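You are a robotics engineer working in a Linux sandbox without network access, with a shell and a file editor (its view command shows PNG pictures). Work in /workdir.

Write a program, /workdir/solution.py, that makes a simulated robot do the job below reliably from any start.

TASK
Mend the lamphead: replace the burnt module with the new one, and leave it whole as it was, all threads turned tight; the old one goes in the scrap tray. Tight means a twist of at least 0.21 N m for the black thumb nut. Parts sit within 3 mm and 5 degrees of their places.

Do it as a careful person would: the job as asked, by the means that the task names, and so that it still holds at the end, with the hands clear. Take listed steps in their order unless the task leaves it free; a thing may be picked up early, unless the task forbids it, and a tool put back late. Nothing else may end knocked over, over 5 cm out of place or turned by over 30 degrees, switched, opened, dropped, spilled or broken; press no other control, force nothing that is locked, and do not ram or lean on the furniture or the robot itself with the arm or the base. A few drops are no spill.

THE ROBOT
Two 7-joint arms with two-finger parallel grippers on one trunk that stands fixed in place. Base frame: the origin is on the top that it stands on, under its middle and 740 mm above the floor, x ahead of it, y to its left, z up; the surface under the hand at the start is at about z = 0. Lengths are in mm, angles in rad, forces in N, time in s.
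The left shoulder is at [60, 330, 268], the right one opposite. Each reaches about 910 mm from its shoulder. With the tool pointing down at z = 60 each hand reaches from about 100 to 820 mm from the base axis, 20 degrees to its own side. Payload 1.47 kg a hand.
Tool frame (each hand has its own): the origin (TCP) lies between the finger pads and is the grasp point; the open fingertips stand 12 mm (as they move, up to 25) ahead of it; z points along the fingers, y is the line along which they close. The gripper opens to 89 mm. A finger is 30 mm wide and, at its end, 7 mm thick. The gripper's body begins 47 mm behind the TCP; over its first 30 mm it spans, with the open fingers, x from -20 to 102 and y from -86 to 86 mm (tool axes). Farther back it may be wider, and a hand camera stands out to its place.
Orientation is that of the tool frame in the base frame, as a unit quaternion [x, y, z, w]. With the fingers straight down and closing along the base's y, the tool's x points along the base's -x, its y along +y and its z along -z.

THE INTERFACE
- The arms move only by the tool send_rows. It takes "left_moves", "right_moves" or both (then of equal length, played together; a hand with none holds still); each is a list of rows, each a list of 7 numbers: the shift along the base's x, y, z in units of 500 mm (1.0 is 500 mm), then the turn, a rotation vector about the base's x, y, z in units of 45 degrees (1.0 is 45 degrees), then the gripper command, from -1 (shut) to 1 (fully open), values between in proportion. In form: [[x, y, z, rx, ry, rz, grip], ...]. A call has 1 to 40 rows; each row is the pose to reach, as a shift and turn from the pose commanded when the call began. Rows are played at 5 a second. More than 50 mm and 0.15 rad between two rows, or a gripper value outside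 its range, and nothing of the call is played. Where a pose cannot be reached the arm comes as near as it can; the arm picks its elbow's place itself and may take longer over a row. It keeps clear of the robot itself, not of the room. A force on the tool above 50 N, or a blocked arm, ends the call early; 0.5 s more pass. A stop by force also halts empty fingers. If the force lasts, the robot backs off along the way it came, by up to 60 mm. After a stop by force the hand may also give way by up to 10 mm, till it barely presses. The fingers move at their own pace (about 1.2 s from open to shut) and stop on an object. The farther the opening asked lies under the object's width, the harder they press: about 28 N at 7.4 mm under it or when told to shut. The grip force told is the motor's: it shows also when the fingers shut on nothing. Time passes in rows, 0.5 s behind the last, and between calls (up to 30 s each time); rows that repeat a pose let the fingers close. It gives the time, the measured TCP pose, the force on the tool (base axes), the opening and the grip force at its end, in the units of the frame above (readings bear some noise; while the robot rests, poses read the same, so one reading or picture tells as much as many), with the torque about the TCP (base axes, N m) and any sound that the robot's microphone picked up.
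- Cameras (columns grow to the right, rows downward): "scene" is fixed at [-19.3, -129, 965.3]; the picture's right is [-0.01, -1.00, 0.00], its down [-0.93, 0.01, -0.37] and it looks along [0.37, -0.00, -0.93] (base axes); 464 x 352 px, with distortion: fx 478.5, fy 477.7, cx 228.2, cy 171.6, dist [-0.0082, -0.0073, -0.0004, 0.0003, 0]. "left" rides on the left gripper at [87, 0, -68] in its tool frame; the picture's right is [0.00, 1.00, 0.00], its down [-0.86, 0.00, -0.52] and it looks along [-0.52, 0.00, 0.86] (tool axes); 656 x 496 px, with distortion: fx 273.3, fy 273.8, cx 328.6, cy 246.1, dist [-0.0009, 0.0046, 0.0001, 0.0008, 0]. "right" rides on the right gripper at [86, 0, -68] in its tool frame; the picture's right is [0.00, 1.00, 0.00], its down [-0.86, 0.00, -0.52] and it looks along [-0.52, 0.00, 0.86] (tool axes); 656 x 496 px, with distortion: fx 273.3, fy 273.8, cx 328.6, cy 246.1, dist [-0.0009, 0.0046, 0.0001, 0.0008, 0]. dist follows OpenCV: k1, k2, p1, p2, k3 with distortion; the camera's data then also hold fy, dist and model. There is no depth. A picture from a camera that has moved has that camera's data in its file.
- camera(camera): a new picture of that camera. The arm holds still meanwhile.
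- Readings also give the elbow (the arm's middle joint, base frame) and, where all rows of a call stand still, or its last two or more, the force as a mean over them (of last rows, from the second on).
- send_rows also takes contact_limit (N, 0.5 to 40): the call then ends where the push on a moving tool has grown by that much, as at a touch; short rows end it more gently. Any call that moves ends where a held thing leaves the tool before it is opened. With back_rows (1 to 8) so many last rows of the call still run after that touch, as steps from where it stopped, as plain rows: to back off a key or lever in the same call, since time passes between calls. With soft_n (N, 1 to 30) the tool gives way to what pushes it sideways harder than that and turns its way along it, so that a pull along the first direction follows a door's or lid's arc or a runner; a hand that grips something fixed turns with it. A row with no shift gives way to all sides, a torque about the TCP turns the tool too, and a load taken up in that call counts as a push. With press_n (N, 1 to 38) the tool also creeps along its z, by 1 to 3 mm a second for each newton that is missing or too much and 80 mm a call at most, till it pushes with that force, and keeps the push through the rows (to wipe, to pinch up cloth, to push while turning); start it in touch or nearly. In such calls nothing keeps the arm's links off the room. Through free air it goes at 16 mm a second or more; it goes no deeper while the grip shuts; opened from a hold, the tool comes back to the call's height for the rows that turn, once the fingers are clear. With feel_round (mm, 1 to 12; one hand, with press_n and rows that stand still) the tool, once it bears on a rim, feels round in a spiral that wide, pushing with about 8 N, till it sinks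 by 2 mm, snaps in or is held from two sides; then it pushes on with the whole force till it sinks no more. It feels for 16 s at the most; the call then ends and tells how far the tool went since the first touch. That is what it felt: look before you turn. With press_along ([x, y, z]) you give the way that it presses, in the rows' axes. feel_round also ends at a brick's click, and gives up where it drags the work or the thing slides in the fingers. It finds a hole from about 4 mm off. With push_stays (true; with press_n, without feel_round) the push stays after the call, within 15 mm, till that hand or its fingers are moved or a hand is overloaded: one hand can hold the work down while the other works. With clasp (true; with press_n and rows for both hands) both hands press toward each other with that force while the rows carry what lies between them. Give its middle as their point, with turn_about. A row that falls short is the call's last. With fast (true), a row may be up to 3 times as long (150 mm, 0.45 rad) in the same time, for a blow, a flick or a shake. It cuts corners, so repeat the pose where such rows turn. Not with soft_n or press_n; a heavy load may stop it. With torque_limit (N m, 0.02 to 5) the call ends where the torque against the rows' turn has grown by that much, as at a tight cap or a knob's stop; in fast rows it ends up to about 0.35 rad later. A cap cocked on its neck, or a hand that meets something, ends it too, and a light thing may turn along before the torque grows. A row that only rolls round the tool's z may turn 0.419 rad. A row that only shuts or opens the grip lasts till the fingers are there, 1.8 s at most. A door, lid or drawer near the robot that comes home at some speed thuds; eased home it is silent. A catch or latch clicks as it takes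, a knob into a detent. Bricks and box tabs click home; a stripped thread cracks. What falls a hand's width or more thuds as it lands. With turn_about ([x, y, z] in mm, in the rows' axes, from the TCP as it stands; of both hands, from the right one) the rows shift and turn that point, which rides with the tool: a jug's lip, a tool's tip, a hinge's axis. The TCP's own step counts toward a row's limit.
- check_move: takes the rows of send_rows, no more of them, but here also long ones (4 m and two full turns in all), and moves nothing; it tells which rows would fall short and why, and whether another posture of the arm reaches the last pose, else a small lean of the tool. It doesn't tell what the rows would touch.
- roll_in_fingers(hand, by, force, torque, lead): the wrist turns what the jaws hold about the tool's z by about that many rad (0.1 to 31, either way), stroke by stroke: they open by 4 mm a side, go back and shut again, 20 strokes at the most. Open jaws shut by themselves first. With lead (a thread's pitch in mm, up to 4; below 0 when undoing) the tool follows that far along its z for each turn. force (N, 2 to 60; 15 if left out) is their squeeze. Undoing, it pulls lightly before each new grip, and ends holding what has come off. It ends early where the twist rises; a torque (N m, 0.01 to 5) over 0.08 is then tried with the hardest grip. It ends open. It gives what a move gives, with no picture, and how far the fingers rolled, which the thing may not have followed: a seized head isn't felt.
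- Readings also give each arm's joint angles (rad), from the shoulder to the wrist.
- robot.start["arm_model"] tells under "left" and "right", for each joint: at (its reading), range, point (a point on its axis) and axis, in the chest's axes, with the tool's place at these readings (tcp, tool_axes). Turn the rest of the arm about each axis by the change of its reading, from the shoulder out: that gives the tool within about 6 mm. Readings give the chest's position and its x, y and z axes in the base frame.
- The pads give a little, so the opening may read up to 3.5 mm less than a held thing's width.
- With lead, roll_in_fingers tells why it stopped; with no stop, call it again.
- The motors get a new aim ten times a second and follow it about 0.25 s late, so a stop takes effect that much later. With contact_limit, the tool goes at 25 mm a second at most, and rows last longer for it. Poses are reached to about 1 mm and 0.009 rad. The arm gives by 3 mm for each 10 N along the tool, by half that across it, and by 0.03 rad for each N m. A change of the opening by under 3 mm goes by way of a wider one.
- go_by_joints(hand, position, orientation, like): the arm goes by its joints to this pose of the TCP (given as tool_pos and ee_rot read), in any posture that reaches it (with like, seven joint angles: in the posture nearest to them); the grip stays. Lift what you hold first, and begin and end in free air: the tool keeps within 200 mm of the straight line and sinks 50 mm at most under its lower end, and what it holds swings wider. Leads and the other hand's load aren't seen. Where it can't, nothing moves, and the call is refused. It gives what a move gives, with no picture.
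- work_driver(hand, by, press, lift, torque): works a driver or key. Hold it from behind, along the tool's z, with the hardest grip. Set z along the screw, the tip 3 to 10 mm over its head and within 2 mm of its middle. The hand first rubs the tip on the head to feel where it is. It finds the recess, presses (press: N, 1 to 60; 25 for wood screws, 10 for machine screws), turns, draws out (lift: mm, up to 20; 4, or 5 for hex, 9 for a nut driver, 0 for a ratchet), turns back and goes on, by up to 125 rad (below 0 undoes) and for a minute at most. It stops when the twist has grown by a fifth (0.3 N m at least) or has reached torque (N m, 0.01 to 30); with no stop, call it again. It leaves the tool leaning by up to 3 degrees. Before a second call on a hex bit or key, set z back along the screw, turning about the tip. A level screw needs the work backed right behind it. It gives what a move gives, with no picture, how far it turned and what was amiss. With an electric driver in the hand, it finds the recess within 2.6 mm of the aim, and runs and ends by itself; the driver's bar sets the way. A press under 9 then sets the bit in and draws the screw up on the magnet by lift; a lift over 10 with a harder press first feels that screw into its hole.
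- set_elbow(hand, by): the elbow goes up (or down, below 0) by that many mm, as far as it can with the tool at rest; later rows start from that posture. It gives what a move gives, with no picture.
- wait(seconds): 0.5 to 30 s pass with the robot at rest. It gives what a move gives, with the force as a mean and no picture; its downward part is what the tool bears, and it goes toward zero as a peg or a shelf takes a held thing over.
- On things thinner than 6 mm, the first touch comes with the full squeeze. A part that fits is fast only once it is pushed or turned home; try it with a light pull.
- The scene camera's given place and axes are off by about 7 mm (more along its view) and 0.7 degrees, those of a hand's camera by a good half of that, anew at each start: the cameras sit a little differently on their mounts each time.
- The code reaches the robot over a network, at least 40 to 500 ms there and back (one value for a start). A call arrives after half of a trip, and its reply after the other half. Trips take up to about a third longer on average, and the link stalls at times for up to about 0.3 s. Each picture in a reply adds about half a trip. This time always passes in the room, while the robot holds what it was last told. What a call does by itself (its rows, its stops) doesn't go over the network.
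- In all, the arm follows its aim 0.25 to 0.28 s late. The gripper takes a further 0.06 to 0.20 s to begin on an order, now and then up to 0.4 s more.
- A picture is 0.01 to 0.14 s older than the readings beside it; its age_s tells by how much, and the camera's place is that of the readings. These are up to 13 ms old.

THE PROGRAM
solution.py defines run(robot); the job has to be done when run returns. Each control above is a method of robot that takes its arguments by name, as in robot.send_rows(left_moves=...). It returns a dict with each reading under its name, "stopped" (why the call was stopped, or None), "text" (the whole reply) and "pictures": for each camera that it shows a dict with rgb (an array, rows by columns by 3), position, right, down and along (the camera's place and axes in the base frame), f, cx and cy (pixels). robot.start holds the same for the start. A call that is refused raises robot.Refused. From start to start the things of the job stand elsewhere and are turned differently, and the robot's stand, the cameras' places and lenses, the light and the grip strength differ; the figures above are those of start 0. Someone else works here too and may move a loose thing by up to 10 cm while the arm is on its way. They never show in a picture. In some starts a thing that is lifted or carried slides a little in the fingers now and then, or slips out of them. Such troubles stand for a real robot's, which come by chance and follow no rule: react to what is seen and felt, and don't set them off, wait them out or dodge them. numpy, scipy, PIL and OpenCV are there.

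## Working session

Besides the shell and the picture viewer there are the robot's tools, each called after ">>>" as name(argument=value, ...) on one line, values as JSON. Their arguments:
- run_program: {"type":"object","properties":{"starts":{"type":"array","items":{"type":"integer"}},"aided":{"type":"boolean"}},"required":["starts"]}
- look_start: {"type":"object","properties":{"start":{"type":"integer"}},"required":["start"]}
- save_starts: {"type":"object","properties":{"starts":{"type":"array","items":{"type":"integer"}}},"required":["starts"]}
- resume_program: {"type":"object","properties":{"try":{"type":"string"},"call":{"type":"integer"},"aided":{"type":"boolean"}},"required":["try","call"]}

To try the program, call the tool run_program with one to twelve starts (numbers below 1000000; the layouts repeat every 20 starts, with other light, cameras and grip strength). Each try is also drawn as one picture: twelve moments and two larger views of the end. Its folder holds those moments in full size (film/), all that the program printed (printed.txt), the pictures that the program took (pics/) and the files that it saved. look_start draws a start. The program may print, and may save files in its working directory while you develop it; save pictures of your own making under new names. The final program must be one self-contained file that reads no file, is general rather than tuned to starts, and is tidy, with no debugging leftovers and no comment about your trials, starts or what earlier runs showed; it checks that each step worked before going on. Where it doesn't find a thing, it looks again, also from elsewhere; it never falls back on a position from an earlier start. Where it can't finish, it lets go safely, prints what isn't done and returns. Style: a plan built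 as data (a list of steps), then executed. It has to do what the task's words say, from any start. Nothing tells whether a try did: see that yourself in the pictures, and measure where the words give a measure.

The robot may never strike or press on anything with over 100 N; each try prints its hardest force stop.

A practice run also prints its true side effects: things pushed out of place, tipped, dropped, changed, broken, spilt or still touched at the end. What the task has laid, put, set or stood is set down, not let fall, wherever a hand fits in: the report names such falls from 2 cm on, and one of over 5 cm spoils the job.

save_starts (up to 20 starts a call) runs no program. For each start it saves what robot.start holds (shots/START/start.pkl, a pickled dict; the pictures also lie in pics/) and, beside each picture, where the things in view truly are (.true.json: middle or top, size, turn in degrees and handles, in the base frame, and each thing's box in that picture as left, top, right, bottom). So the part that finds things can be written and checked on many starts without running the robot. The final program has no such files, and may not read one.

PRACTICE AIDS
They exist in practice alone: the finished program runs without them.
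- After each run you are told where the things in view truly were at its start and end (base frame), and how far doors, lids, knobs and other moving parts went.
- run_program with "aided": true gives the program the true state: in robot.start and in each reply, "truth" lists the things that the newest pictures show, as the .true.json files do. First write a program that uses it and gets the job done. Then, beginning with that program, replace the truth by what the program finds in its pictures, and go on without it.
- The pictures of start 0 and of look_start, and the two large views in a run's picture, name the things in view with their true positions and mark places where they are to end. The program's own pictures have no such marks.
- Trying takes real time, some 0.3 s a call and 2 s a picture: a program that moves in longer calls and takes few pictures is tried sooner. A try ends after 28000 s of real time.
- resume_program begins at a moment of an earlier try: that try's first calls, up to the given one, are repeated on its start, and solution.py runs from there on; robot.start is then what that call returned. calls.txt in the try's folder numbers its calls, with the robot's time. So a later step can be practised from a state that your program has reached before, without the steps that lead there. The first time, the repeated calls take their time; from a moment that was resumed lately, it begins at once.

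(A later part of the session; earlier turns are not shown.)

View /workdir/dev/scenes0.png

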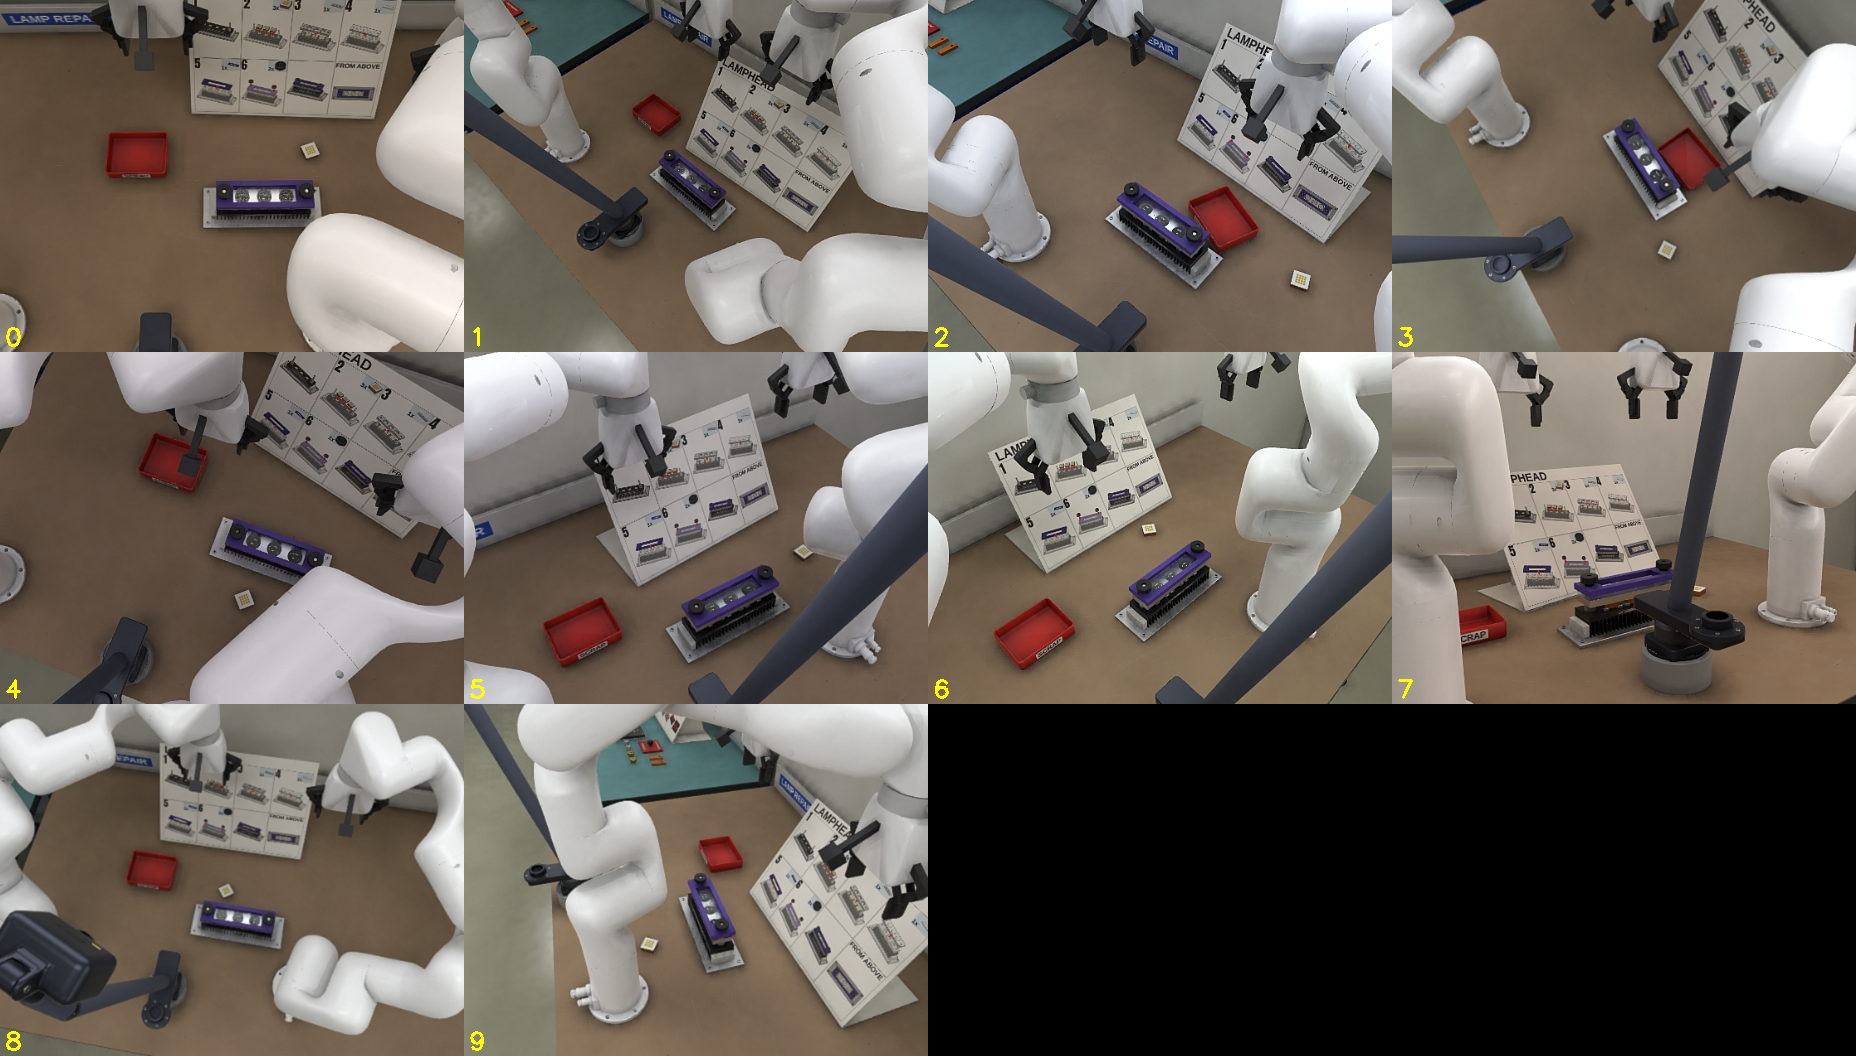

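View /workdir/dev/scenes1.png

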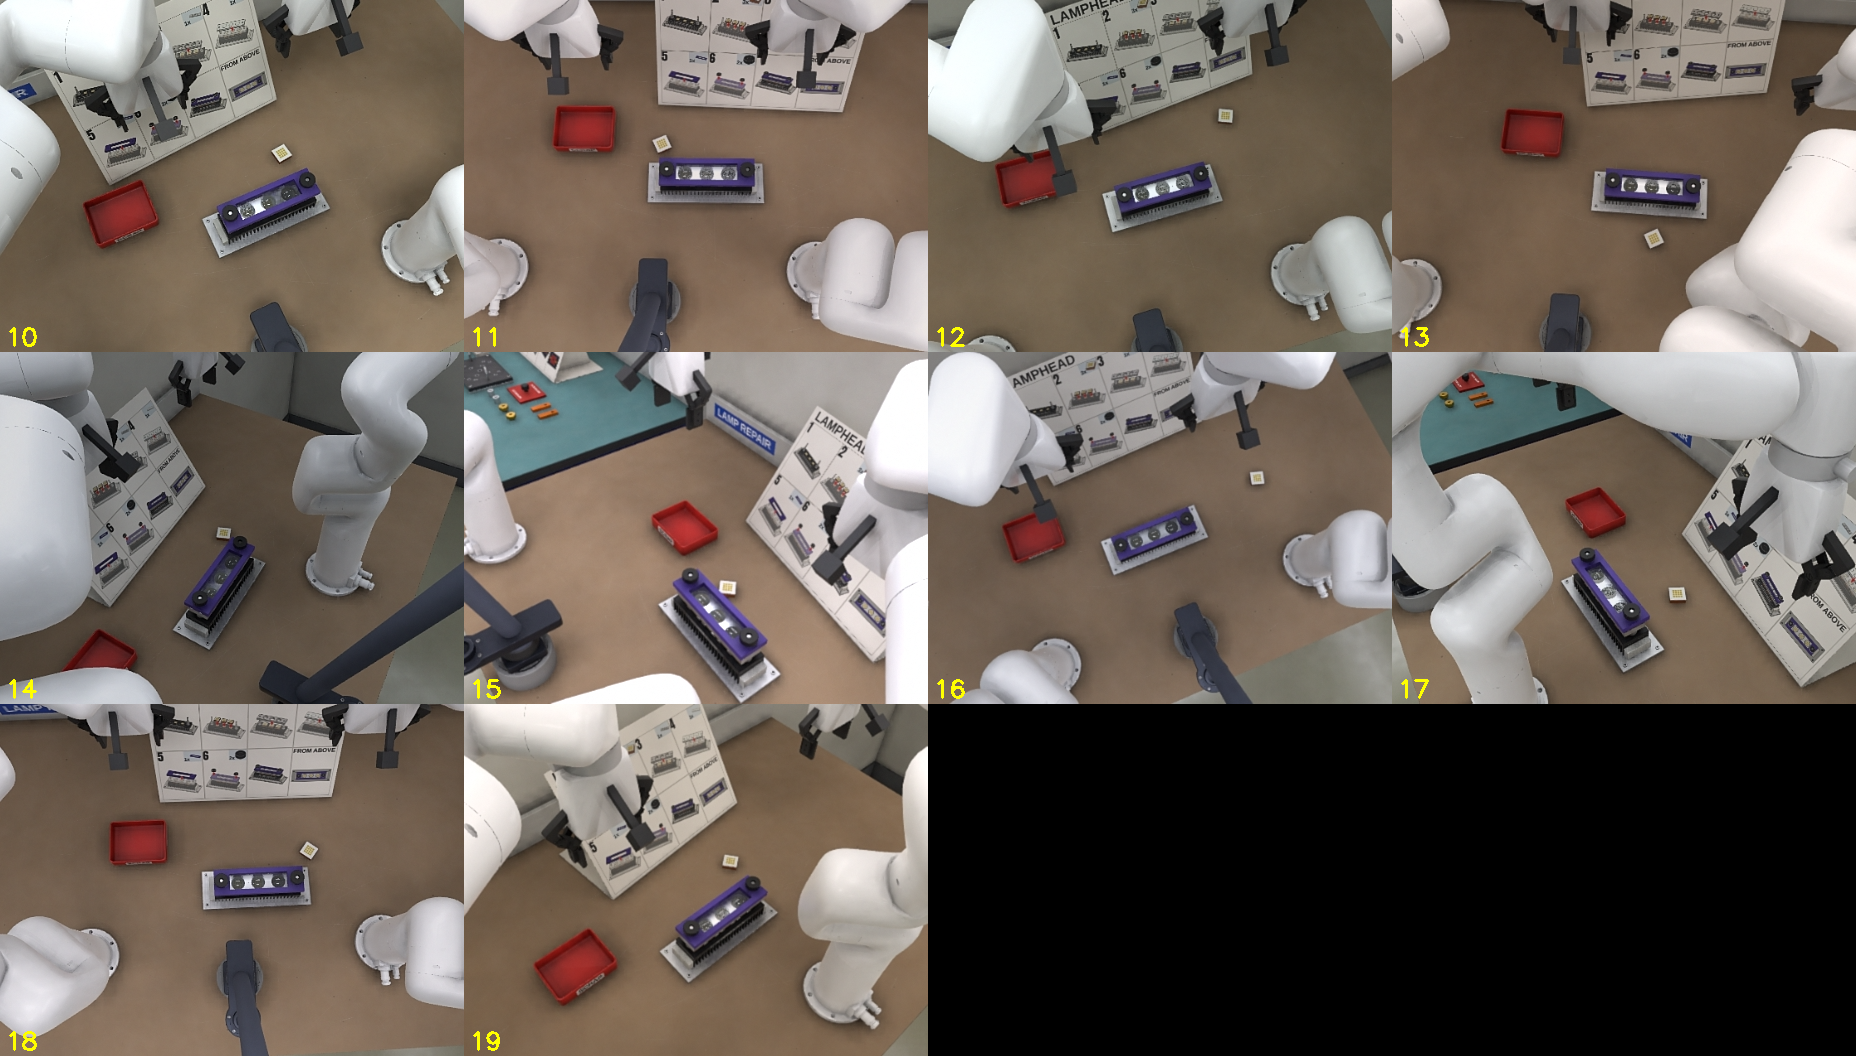

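```bash
cd /workdir; cat > dev/lib0.py <<'E'
import numpy as np, pickle, cv2, time
from scipy.spatial.transform import Rotation as Rot
DOWN=np.diag([-1.,1.,-1.])
def rz(a): return Rot.from_euler('z',a,degrees=True).as_matrix()
def ry(a): return Rot.from_euler('y',a,degrees=True).as_matrix()
def rx(a): return Rot.from_euler('x',a,degrees=True).as_matrix()
class H:
    def __init__(s,robot,name):
        s.r=robot;s.n=name;s.last=robot.start;s.sync();s.g=min(1,s.last[name+'_opening']/44.5-1) 
        if s.g>0.97: s.g=1.
        s.k=0
    def sync(s):
        s.p=np.array(s.last[s.n+'_tool_pos'],float);s.R=Rot.from_quat(s.last[s.n+'_ee_rot']).as_matrix()
    def rep(s,tag=''):
        l=s.last;n=s.n
        e=Rot.from_matrix(Rot.from_quat(l[n+'_ee_rot']).as_matrix()@s.R.T).as_rotvec()
        print(tag,'t',l['time_s'],'cmd',s.p.round(1),'pos',l[n+'_tool_pos'],'rerr',e.round(3),'F',l[n+'_ft_force'],'T',l[n+'_wrist_torque'],'op',l[n+'_opening'],l[n+'_grip_force'],'j',l[n+'_joint angles'],'stop',l['stopped'],list(l.get('pictures',{}).keys()))
    def go(s,p=None,R=None,g=None,step=45,hold=0,tag='',**kw):
        p=s.p if p is None else np.array(p,float);R=s.R if R is None else R;g=s.g if g is None else g
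        d=p-s.p;w=Rot.from_matrix(R@s.R.T).as_rotvec()
        n=max(1,int(np.ceil(max(np.linalg.norm(d)/step,np.linalg.norm(w)/0.14))))
        rows=[list(d*min(i,n)/n/500)+list(w*min(i,n)/n/(np.pi/4))+[g] for i in range(1,n+1+hold)]
        s.last=s.r.send_rows(**{s.n+'_moves':rows},**kw);s.g=g
        s.p=p;s.R=R
        s.rep(tag)
        if s.last['stopped']: print(s.last['text']); s.sync()
        return s.last
    def pic(s,name,cam=None):
        cam=cam or s.n
        o=s.r.camera(camera=cam)
        pickle.dump(o,open(f'{name}.pkl','wb'))
        return o
E
cat dev/lib0.py > solution.py; cat >> solution.py <<'E'
def run(robot):
    h=H(robot,'right');l=H(robot,'left')
    l.go([400,250,350])
    print(l.last['text'])
    c=np.array([300,-200,0.])
    h.go([330,-200,250]);h.pic('a0')
    h.go([330,-200,140]);h.pic('a1')
    h.go([330,-280,140]);h.pic('a2')
    h.go([300,-200,250],rz(90)@DOWN);h.pic('a3')
    h.go([300,-200,140],rz(90)@DOWN);h.pic('a4')
    h.go([300,-200,250],rz(0)@DOWN)
    h.go([300,-200,250],rz(-90)@DOWN);h.pic('a5')
    h.go([300,-280,140],rz(-90)@DOWN);h.pic('a6')
    h.go([400,-260,250],DOWN)
    h.go([460,-260,200],ry(-30)@DOWN);h.pic('a7')
    h.go([500,-160,230],ry(-30)@DOWN);h.pic('a8')
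    h.go([500,-350,230],ry(-30)@DOWN);h.pic('a9')
    h.go([480,-350,120],ry(-30)@DOWN);h.pic('a10')
    h.go([480,-160,130],ry(-30)@DOWN);h.pic('a11')
    h.go([440,-311,130],DOWN)
    h.go([430,-311,40],DOWN);h.pic('a12')
    h.go([430,-311,200],DOWN)
    h.go([200,-200,200],DOWN)
    h.go([220,-200,70],ry(-25)@DOWN);h.pic('a13')
    h.go([220,-200,200],DOWN)
E
```

```text
(no output)
```

>>> run_program(starts=[0], aided=true)

```text
start 0: the program ran to its end; ended at 38 s after 35 calls; force stops 0; side effects: none; picture: runs/002_start0/film.png
truly, at the start (base frame, mm): module middle [300.0, -156.0, 51.0], turned -90.0 degrees; module middle [300.0, -200.0, 51.0], turned -90.0 degrees; module middle [430.0, -311.0, 6.0], turned -161.0 degrees; reflector block middle [300.0, -200.0, 64.0], turned -90.0 degrees; lens plate middle [300.0, -200.0, 77.0], turned -90.0 degrees; lamp hood middle [300.0, -200.0, 84.0], turned -90.0 degrees; black thumb nut middle [300.0, -120.0, 99.0], turned -90.0 degrees; black thumb nut middle [300.0, -280.0, 99.0], turned -90.0 degrees; burnt module middle [300.0, -244.0, 51.0], turned -90.0 degrees; scrap top [420.0, 70.0, 4.0], turned -90.0 degrees; scrap tray middle [420.0, 70.0, 15.0], turned -90.0 degrees; lamphead leaflet middle [616.0, -259.0, 133.0], turned -93.0 degrees
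truly, at the end (base frame, mm): module middle [300.0, -156.0, 51.0], turned -90.0 degrees; module middle [300.0, -200.0, 51.0], turned -90.0 degrees; module middle [430.0, -311.0, 6.0], turned -161.0 degrees; reflector block middle [300.0, -200.0, 64.0], turned -90.0 degrees; lens plate middle [300.0, -200.0, 77.0], turned -90.0 degrees; lamp hood middle [300.0, -200.0, 84.0], turned -90.0 degrees; black thumb nut middle [300.0, -120.0, 99.0], turned -90.0 degrees; black thumb nut middle [300.0, -280.0, 99.0], turned -90.0 degrees; burnt module middle [300.0, -244.0, 51.0], turned -90.0 degrees; scrap top [420.0, 70.0, 4.0], turned -90.0 degrees; scrap tray middle [420.0, 70.0, 15.0], turned -90.0 degrees; lamphead leaflet middle [616.0, -259.0, 133.0], turned -93.0 degrees
.7 cmd [ 400. -260.  250.] pos [401.0, -259.8, 249.8] rerr [ 0.002 -0.006  1.243] F [0.6, -0.2, 0.6] T [0.03, 0.01, -0.01] op 88.6 0.0 j [-0.869, -0.721, 0.857, 2.363, 0.543, 1.335, 1.606] stop None []
 t 21.2 cmd [ 460. -260.  200.] pos [461.9, -258.8, 199.8] rerr [-0.623  0.     1.08 ] F [-0.3, 0.7, 1.0] T [-0.03, -0.04, 0.02] op 88.6 0.0 j [-0.721, -0.756, 0.998, 2.7, 1.004, 0.559, 1.403] stop None []
 t 22.4 cmd [ 500. -160.  230.] pos [501.2, -157.8, 230.7] rerr [-0.624  0.003  1.075] F [-0.4, 0.4, 1.7] T [0.02, 0.01, -0.01] op 88.6 0.1 j [-0.866, -0.78, 1.227, 2.429, 0.906, 0.66, 1.695] stop None []
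 t 24.3 cmd [ 500. -350.  230.] pos [501.0, -349.0, 231.1] rerr [-6.200e-01 -1.000e-03  1.078e+00] F [0.5, 0.3, -0.3] T [0.0, -0.01, 0.03] op 88.6 0.0 j [-0.92, -0.585, 0.864, 2.571, 0.89, 0.588, 1.204] stop None []
 t 25.5 cmd [ 480. -350.  120.] pos [479.4, -348.0, 120.1] rerr [-6.200e-01 -1.000e-03  1.078e+00] F [-0.6, 0.0, 0.1] T [-0.01, 0.03, 0.0] op 88.6 0.0 j [-0.801, -0.197, 0.955, 2.709, 1.185, 0.075, 0.916] stop None []
 t 27.3 cmd [ 480. -160.  130.] pos [477.3, -159.0, 129.5] rerr [-6.230e-01  1.000e-03  1.078e+00] F [0.0, -0.9, 0.2] T [-0.01, 0.0, 0.03] op 88.6 0.0 j [-0.935, -0.543, 1.55, 2.595, 1.012, 0.239, 1.669] stop None []
 t 28.9 cmd [ 440. -311.  130.] pos [440.2, -313.4, 129.0] rerr [ 0.004 -0.006  1.245] F [0.8, -0.4, -0.1] T [0.04, 0.05, 0.01] op 88.6 0.1 j [-1.215, -0.44, 1.234, 2.484, 0.552, 0.89, 1.513] stop None []
 t 30.2 cmd [ 430. -311.   40.] pos [428.5, -310.6, 39.7] rerr [ 0.004 -0.002  1.247] F [-0.1, -0.6, -0.4] T [-0.01, 0.02, 0.01] op 88.6 0.1 j [-1.693, -0.312, 1.819, 2.585, 0.604, 0.56, 1.503] stop None []
 t 31.6 cmd [ 430. -311.  200.] pos [429.3, -312.3, 200.1] rerr [-0.002  0.     1.243] F [-0.2, -0.1, -0.1] T [0.02, -0.03, 0.0] op 88.6 0.1 j [-1.051, -0.579, 0.983, 2.407, 0.524, 1.138, 1.51] stop None []
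 t 33.4 cmd [ 200. -200.  200.] pos [197.6, -201.4, 200.8] rerr [-0.004  0.     1.244] F [0.1, 0.1, -0.3] T [0.01, 0.0, 0.01] op 88.6 0.1 j [-0.276, -1.497, 0.682, 2.826, 0.689, 1.738, 1.82] stop None []
 t 36.0 cmd [ 220. -200.   70.] pos [210.4, -199.9, 133.1] rerr [-0.405  0.182  1.176] F [-0.1, -0.5, 0.1] T [-0.02, -0.02, 0.01] op 88.6 0.0 j [1.079, -1.267, -0.241, 3.161, -0.463, 1.15, 3.065] stop None []
 t 37.6 cmd [ 220. -200.  200.] pos [210.8, -200.4, 263.5] rerr [0.126 0.18  1.238] F [-0.2, 0.0, 0.4] T [0.0, -0.03, 0.02] op 88.6 0.2 j [1.005, -0.904, -0.302, 2.595, -0.087, 1.571, 2.737] stop None []
```

```bash
cd /workdir; ls runs runs/002_start0 runs/002_start0/*/; cat runs/002_start0/printed.txt | head -50; cat runs/002_start0/calls.txt | head -20
```

```text
runs:
002_start0

runs/002_start0:
a0.pkl
a1.pkl
a10.pkl
a11.pkl
a12.pkl
a13.pkl
a2.pkl
a3.pkl
a4.pkl
a5.pkl
a6.pkl
a7.pkl
a8.pkl
a9.pkl
calls.txt
film
film.png
pics
printed.txt
solution.py

runs/002_start0/film/:
00_0s.png
01_6s.png
02_6s.png
03_11s.png
04_17s.png
05_17s.png
06_22s.png
07_22s.png
08_29s.png
09_36s.png
10_36s.png
11_38s.png

runs/002_start0/pics/:
000_left.json
000_left.png
000_right.json
000_right.png
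000_scene.json
000_scene.png
003_right.json
003_right.png
006_right.json
006_right.png
008_right.json
008_right.png
010_right.json
010_right.png
013_right.json
013_right.png
016_right.json
016_right.png
019_right.json
019_right.png
022_right.json
022_right.png
025_right.json
025_right.png
027_right.json
027_right.png
029_right.json
029_right.png
031_right.json
031_right.png
035_right.json
035_right.png
040_right.json
040_right.png
 t 2.1 cmd [400. 250. 350.] pos [401.0, 250.2, 350.8] rerr [-0.002  0.     0.   ] F [-0.1, -0.1, 0.6] T [0.01, -0.03, 0.0] op 88.8 0.0 j [0.319, -0.431, -0.07, 2.105, -0.028, 1.466, -2.883] stop None []
time_s: 2.1
left_tool_pos: [401.0, 250.2, 350.8]
left_ee_rot: [0.0, 1.0, -0.001, 0.0]
left_ft_force: [-0.1, -0.1, 0.6]
left_wrist_torque: [0.01, -0.03, 0.0]
left_opening: 88.8
left_grip_force: 0.0
left_joint angles: [0.319, -0.431, -0.07, 2.105, -0.028, 1.466, -2.883]
left_elbow: [-9.5, 358.3, 554.4]
right_tool_pos: [414.4, -490.2, 307.6]
right_ee_rot: [0.0, 1.0, 0.0, 0.0]
right_ft_force: [0.0, 0.1, 0.4]
right_wrist_torque: [-0.01, 0.0, -0.01]
right_opening: 88.6
right_grip_force: 0.0
right_joint angles: [-1.15, -0.384, 0.607, 2.117, 0.222, 1.349, 2.515]
right_elbow: [58.1, -256.1, 555.7]
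left joints allow a turn about the tool's z of: [0.175, -6.283]
chest position: [0.1, 0.1, 268.1]
chest axes: [[1.0, 0.0001, 0.0], [-0.0001, 1.0, 0.0], [0.0, 0.0, 1.0]]
 t 4.2 cmd [ 330. -200.  250.] pos [328.5, -200.6, 252.5] rerr [-0.002  0.     0.   ] F [-0.2, 0.8, -0.2] T [0.01, -0.02, 0.0] op 88.6 0.1 j [-0.691, -1.014, 0.808, 2.464, 0.66, 1.525, 2.92] stop None []
 t 5.5 cmd [ 330. -200.  140.] pos [327.6, -202.4, 141.7] rerr [-0.002  0.004  0.   ] F [0.4, 0.1, 0.4] T [-0.02, 0.0, 0.04] op 88.6 0.2 j [-0.682, -0.979, 1.063, 2.688, 0.873, 1.244, 2.875] stop None []
 t 6.6 cmd [ 330. -280.  140.] pos [330.0, -281.8, 142.5] rerr [0.004 0.    0.   ] F [0.4, 0.6, -0.3] T [-0.01, -0.04, 0.03] op 88.6 0.0 j [-0.78, -0.937, 0.93, 2.77, 0.775, 1.187, 2.679] stop None []
 t 9.6 cmd [ 300. -200.  250.] pos [300.9, -201.2, 251.3] rerr [0.003 0.003 0.003] F [-0.4, 0.4, 0.5] T [0.0, 0.0, -0.01] op 88.6 0.1 j [-0.311, -0.899, 0.593, 2.555, 0.464, 1.414, 1.576] stop None []
 t 10.9 cmd [ 300. -200.  140.] pos [300.8, -201.0, 142.0] rerr [0.001 0.004 0.   ] F [-0.4, -0.4, -0.5] T [0.01, 0.01, 0.02] op 88.6 0.0 j [-0.283, -0.789, 0.777, 2.793, 0.609, 1.066, 1.567] stop None []
 t 14.0 cmd [ 300. -200.  250.] pos [300.8, -200.0, 250.1] rerr [-0.002  0.    -0.002] F [0.6, 0.2, -0.4] T [-0.03, -0.01, 0.04] op 88.6 0.0 j [-0.646, -1.126, 0.768, 2.524, 0.677, 1.595, 2.911] stop None []
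 t 15.1 cmd [ 300. -200.  250.] pos [300.3, -200.0, 249.9] rerr [-0.002 -0.005  1.243] F [-0.3, 0.3, -0.2] T [0.04, 0.02, -0.02] op 88.6 0.1 j [-0.873, -1.34, 0.815, 2.499, 0.815, 1.787, 3.06] stop None []
 t 16.6 cmd [ 300. -280.  140.] pos [297.9, -281.6, 138.0] rerr [ 0.005 -0.005  1.245] F [0.6, 0.5, 0.2] T [0.01, -0.02, 0.0] op 88.6 0.1 j [-0.859, -1.279, 0.991, 2.838, 0.944, 1.456, 2.862] stop None []
 t 19.7 cmd [ 400. -260.  250.] pos [401.0, -259.8, 249.8] rerr [ 0.002 -0.006  1.243] F [0.6, -0.2, 0.6] T [0.03, 0.01, -0.01] op 88.6 0.0 j [-0.869, -0.721, 0.857, 2.363, 0.543, 1.335, 1.606] stop None []
 t 21.2 cmd [ 460. -260.  200.] pos [461.9, -258.8, 199.8] rerr [-0.623  0.     1.08 ] F [-0.3, 0.7, 1.0] T [-0.03, -0.04, 0.02] op 88.6 0.0 j [-0.721, -0.756, 0.998, 2.7, 1.004, 0.559, 1.403] stop None []
 t 22.4 cmd [ 500. -160.  230.] pos [501.2, -157.8, 230.7] rerr [-0.624  0.003  1.075] F [-0.4, 0.4, 1.7] T [0.02, 0.01, -0.01] op 88.6 0.1 j [-0.866, -0.78, 1.227, 2.429, 0.906, 0.66, 1.695] stop None []
 t 24.3 cmd [ 500. -350.  230.] pos [501.0, -349.0, 231.1] rerr [-6.200e-01 -1.000e-03  1.078e+00] F [0.5, 0.3, -0.3] T [0.0, -0.01, 0.03] op 88.6 0.0 j [-0.92, -0.585, 0.864, 2.571, 0.89, 0.588, 1.204] stop None []
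 t 25.5 cmd [ 480. -350.  120.] pos [479.4, -348.0, 120.1] rerr [-6.200e-01 -1.000e-03  1.078e+00] F [-0.6, 0.0, 0.1] T [-0.01, 0.03, 0.0] op 88.6 0.0 j [-0.801, -0.197, 0.955, 2.709, 1.185, 0.075, 0.916] stop None []
 t 27.3 cmd [ 480. -160.  130.] pos [477.3, -159.0, 129.5] rerr [-6.230e-01  1.000e-03  1.078e+00] F [0.0, -0.9, 0.2] T [-0.01, 0.0, 0.03] op 88.6 0.0 j [-0.935, -0.543, 1.55, 2.595, 1.012, 0.239, 1.669] stop None []
 t 28.9 cmd [ 440. -311.  130.] pos [440.2, -313.4, 129.0] rerr [ 0.004 -0.006  1.245] F [0.8, -0.4, -0.1] T [0.04, 0.05, 0.01] op 88.6 0.1 j [-1.215, -0.44, 1.234, 2.484, 0.552, 0.89, 1.513] stop None []
 t 30.2 cmd [ 430. -311.   40.] pos [428.5, -310.6, 39.7] rerr [ 0.004 -0.002  1.247] F [-0.1, -0.6, -0.4] T [-0.01, 0.02, 0.01] op 88.6 0.1 j [-1.693, -0.312, 1.819, 2.585, 0.604, 0.56, 1.503] stop None []
 t 31.6 cmd [ 430. -311.  200.] pos [429.3, -312.3, 200.1] rerr [-0.002  0.     1.243] F [-0.2, -0.1, -0.1] T [0.02, -0.03, 0.0] op 88.6 0.1 j [-1.051, -0.579, 0.983, 2.407, 0.524, 1.138, 1.51] stop None []
 t 33.4 cmd [ 200. -200.  200.] pos [197.6, -201.4, 200.8] rerr [-0.004  0.     1.244] F [0.1, 0.1, -0.3] T [0.01, 0.0, 0.01] op 88.6 0.1 j [-0.276, -1.497, 0.682, 2.826, 0.689, 1.738, 1.82] stop None []
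 t 36.0 cmd [ 220. -200.   70.] pos [210.4, -199.9, 133.1] rerr [-0.405  0.182  1.176] F [-0.1, -0.5, 0.1] T [-0.02, -0.02, 0.01] op 88.6 0.0 j [1.079, -1.267, -0.241, 3.161, -0.463, 1.15, 3.065] stop None []
 t 37.6 cmd [ 220. -200.  200.] pos [210.8, -200.4, 263.5] rerr [0.126 0.18  1.238] F [-0.2, 0.0, 0.4] T [0.0, -0.03, 0.02] op 88.6 0.2 j [1.005, -0.904, -0.302, 2.595, -0.087, 1.571, 2.737] stop None []
1 2.1 s send_rows
2 4.2 s send_rows
3 4.3 s camera
4 5.5 s send_rows
5 5.6 s camera
6 6.6 s send_rows
7 6.6 s camera
8 9.6 s send_rows
9 9.7 s camera
10 10.9 s send_rows
11 11.0 s camera
12 14.0 s send_rows
13 15.1 s send_rows
14 15.2 s camera
15 16.6 s send_rows
16 16.7 s camera
17 19.7 s send_rows
18 21.2 s send_rows
19 21.2 s camera
20 22.4 s send_rows
```

View /workdir/runs/002_start0/film.png

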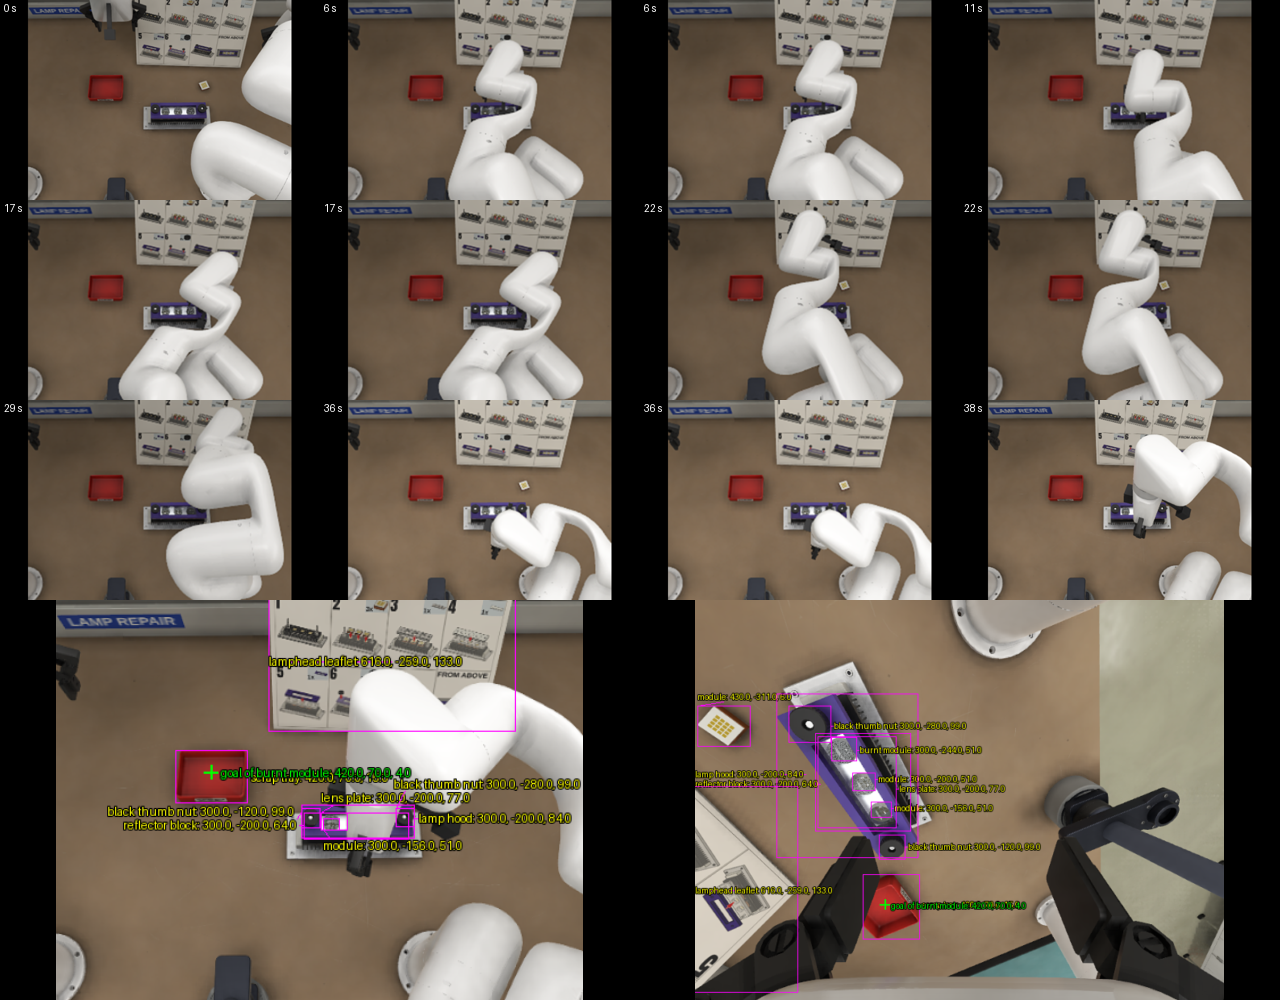

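```bash
cd /workdir; cat > dev/mont.py <<'E'
import sys,pickle,cv2,numpy as np
def load(f):
    if f.endswith('.png'): return cv2.imread(f)
    o=pickle.load(open(f,'rb'))
    p=list(o['pictures'].values())[0] if 'pictures' in o else o
    return p['rgb'][:,:,::-1].copy()
if __name__=='__main__':
    out=sys.argv[1];cols=int(sys.argv[2]);sc=float(sys.argv[3])
    ims=[]
    for f in sys.argv[4:]:
        crop=None
        if '@' in f: f,c=f.split('@');crop=list(map(int,c.split(',')))
        im=load(f)
        if crop: im=im[crop[1]:crop[3],crop[0]:crop[2]]
        im=cv2.resize(im,None,fx=sc,fy=sc,interpolation=cv2.INTER_CUBIC if sc>=1 else cv2.INTER_AREA)
        cv2.putText(im,f.split('/')[-1][:-4],(3,14),0,0.5,(0,255,255),1);ims.append(im)
    h=max(i.shape[0] for i in ims);w=max(i.shape[1] for i in ims)
    ims=[np.pad(i,((0,h-i.shape[0]),(0,w-i.shape[1]),(0,0))) for i in ims]
    while len(ims)%cols: ims.append(ims[0]*0)
    cv2.imwrite(out,np.vstack([np.hstack(ims[i:i+cols]) for i in range(0,len(ims),cols)]))
E
cd runs/002_start0; python3 ../../dev/mont.py ../../dev/m.png 3 1 a{0,1,2,3,4,6,7,8,9}.pkl;  python3 ../../dev/mont.py ../../dev/m2.png 2 1 a{10,11,12,13}.pkl
```

```text
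(no output)
```

View /workdir/dev/m.png

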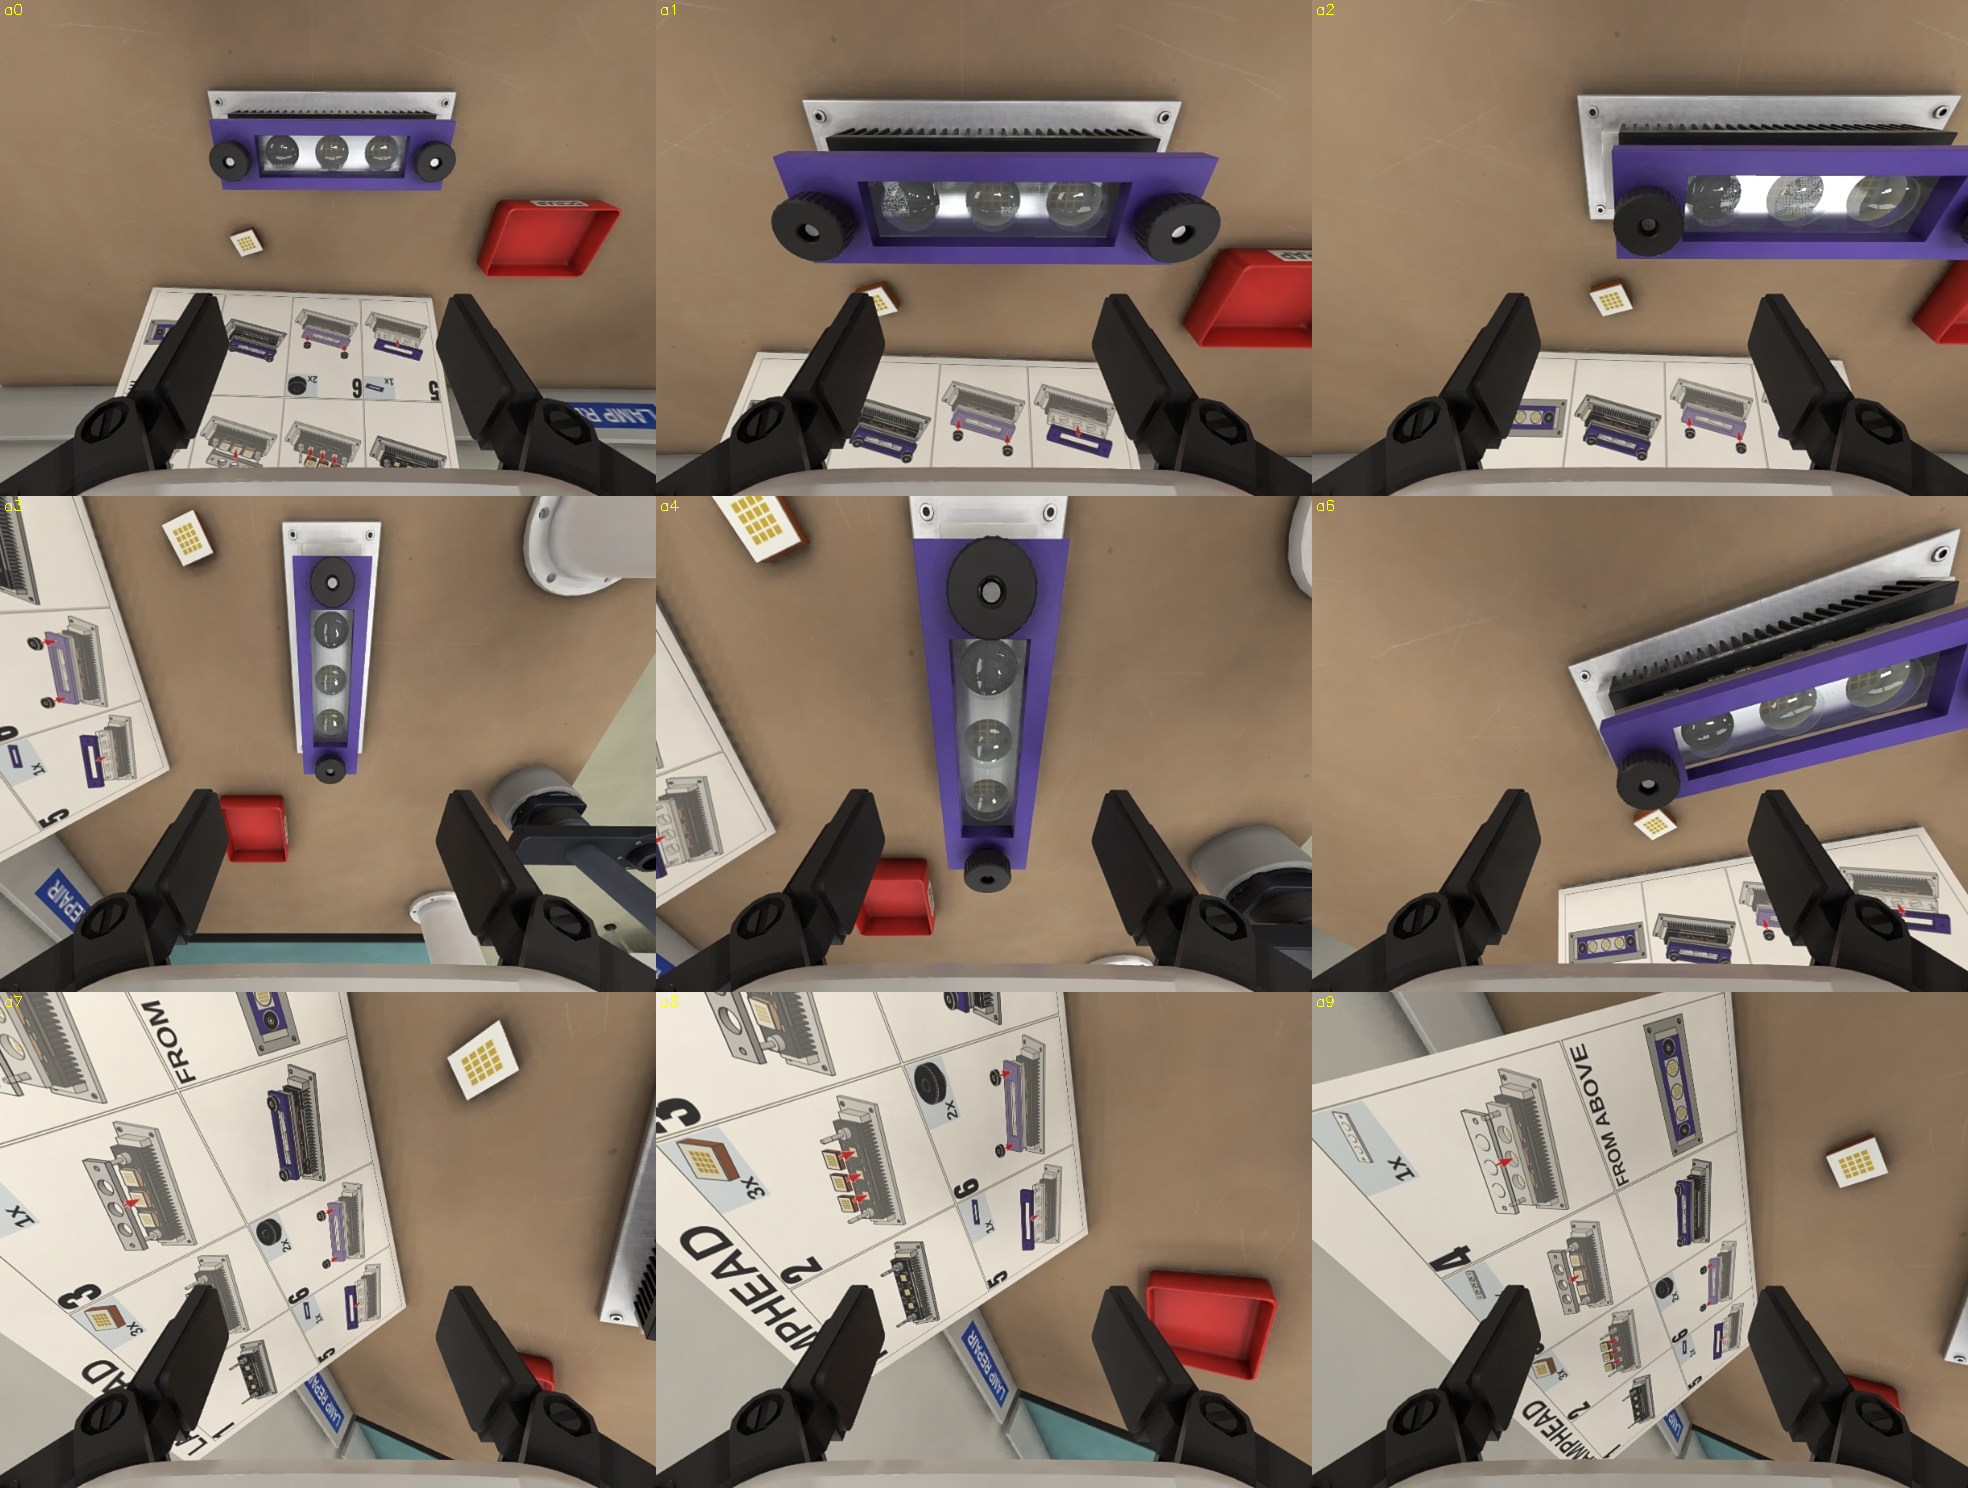

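View /workdir/dev/m2.png

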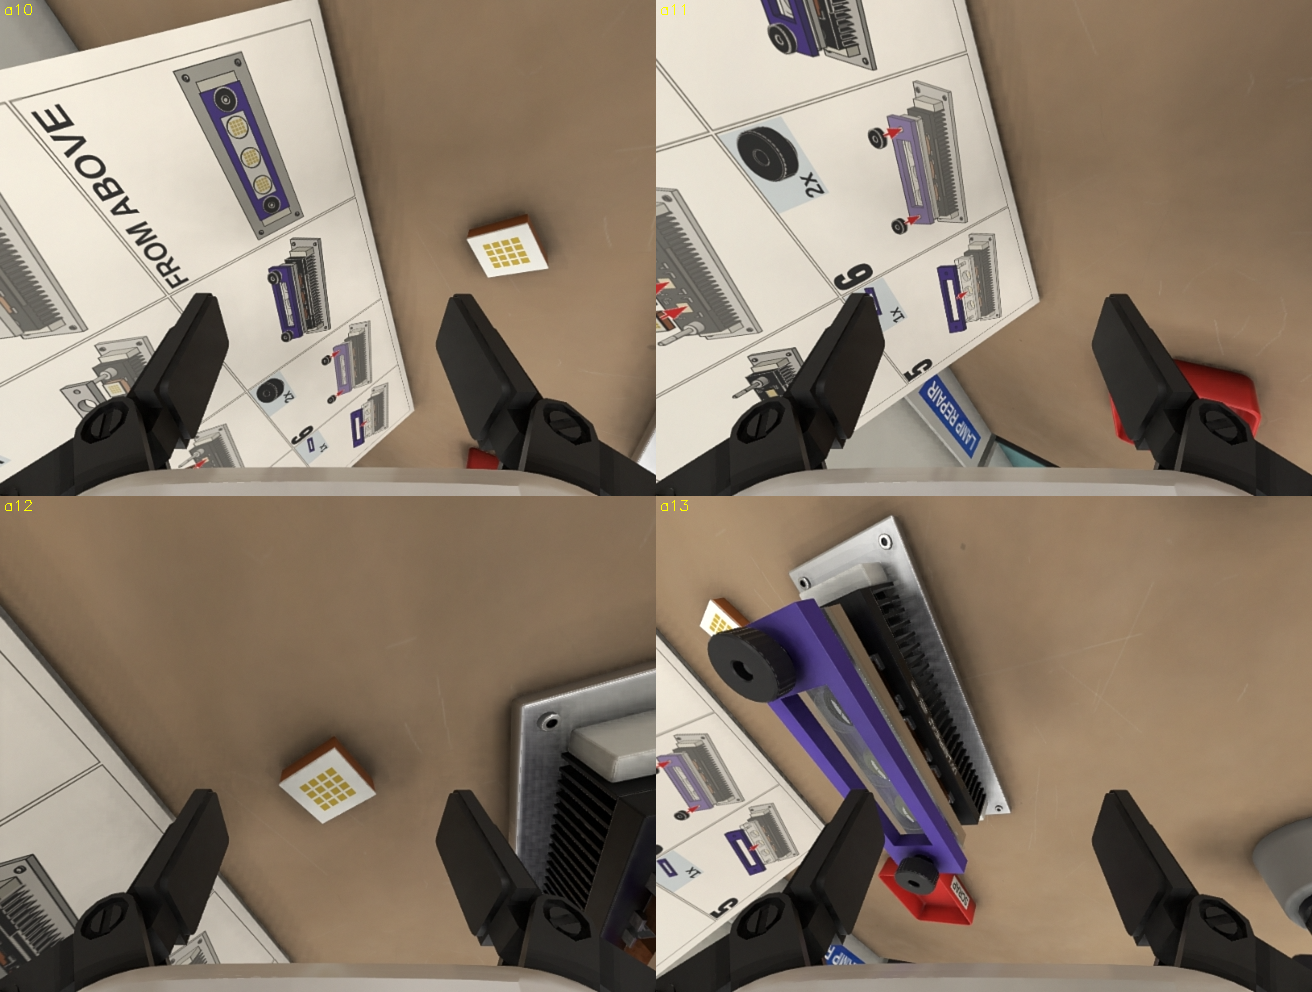

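```bash
cd /workdir/runs/002_start0; python3 ../../dev/mont.py ../../dev/m.png 3 3 a7.pkl@50,100,250,280 a8.pkl@130,80,300,250 a9.pkl@120,60,290,240 a8.pkl@200,230,320,350 a8.pkl@0,110,120,220 a10.pkl@150,40,330,250; cat ../../runs/002_start0/pics/0*_right.json | head -c 600; python3 -c "
import pickle
o=pickle.load(open('a1.pkl','rb'))
print(o.keys()); print(o['text']); print(o['truth'])"
```

```text
{"position": [327.8, -490.5, 376.3], "right": [0.0005, 1.0, -0.0001], "down": [0.8555, -0.0004, 0.5178], "along": [0.5178, -0.0004, -0.8555], "f": 273.3, "cx": 328.6, "cy": 246.1, "fy": 273.8, "dist": [-0.0009, 0.0046, 0.0001, 0.0008, 0], "model": "radial", "age_s": 0.021}{"position": [242.1, -200.7, 321.3], "right": [0.0005, 1.0, -0.0014], "down": [0.8558, 0.0003, 0.5173], "along": [0.5173, -0.0015, -0.8558], "f": 273.3, "cx": 328.6, "cy": 246.1, "fy": 273.8, "dist": [-0.0009, 0.0046, 0.0001, 0.0008, 0], "model": "radial", "age_s": 0.051}{"position": [241.0, -203.1, 210.4], "right": [0.0011, dict_keys(['stopped', 'text', 'taken', 'truth', 'pictures'])
taken
[{'name': 'module', 'centre': [300.0, -156.0, 51.0], 'size': [32.0, 32.0, 12.0], 'yaw': -90.0, 'tilt': 0, 'foot_top_z': [45.0, 57.0]}, {'name': 'module', 'centre': [300.0, -200.0, 51.0], 'size': [32.0, 32.0, 12.0], 'yaw': -90.0, 'tilt': 0, 'foot_top_z': [45.0, 57.0]}, {'name': 'module', 'centre': [430.0, -311.0, 6.0], 'size': [32.0, 32.0, 12.0], 'yaw': -161.0, 'tilt': 0, 'foot_top_z': [0.0, 12.0]}, {'name': 'reflector block', 'centre': [300.0, -200.0, 64.0], 'size': [184.0, 44.0, 12.0], 'yaw': -90.0, 'tilt': 0, 'foot_top_z': [58.0, 70.0]}, {'name': 'lens plate', 'centre': [300.0, -200.0, 77.0], 'size': [184.0, 50.0, 14.0], 'yaw': -90.0, 'tilt': 0, 'foot_top_z': [70.0, 84.0]}, {'name': 'lamp hood', 'centre': [300.0, -200.0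, 84.0], 'size': [192.0, 56.0, 11.0], 'yaw': -90.0, 'tilt': 0, 'foot_top_z': [79.0, 90.0]}, {'name': 'black thumb nut', 'centre': [300.0, -120.0, 99.0], 'size': [30.0, 30.0, 18.0], 'yaw': -90.0, 'tilt': 0, 'foot_top_z': [90.0, 108.0]}, {'name': 'black thumb nut', 'centre': [300.0, -280.0, 99.0], 'size': [30.0, 30.0, 18.0], 'yaw': -90.0, 'tilt': 0, 'foot_top_z': [90.0, 108.0]}, {'name': 'burnt module', 'centre': [300.0, -244.0, 51.0], 'size': [32.0, 32.0, 12.0], 'yaw': -90.0, 'tilt': 0, 'foot_top_z': [45.0, 57.0]}, {'name': 'scrap', 'top': [420.0, 70.0, 4.0], 'size': [124.0, 94.0], 'yaw': -90.0}, {'name': 'lamphead leaflet', 'centre': [616.0, -259.0, 133.0], 'size': [420.0, 193.0, 265.0], 'yaw': -93.0, 'tilt': 0, 'foot_top_z': [0.0, 265.0]}, {'name': 'scrap tray', 'centre': [420.0, 70.0, 15.0], 'size': [130.0, 100.0, 30.0], 'yaw': -90.0, 'tilt': 0, 'foot_top_z': [0.0, 30.0]}]
```

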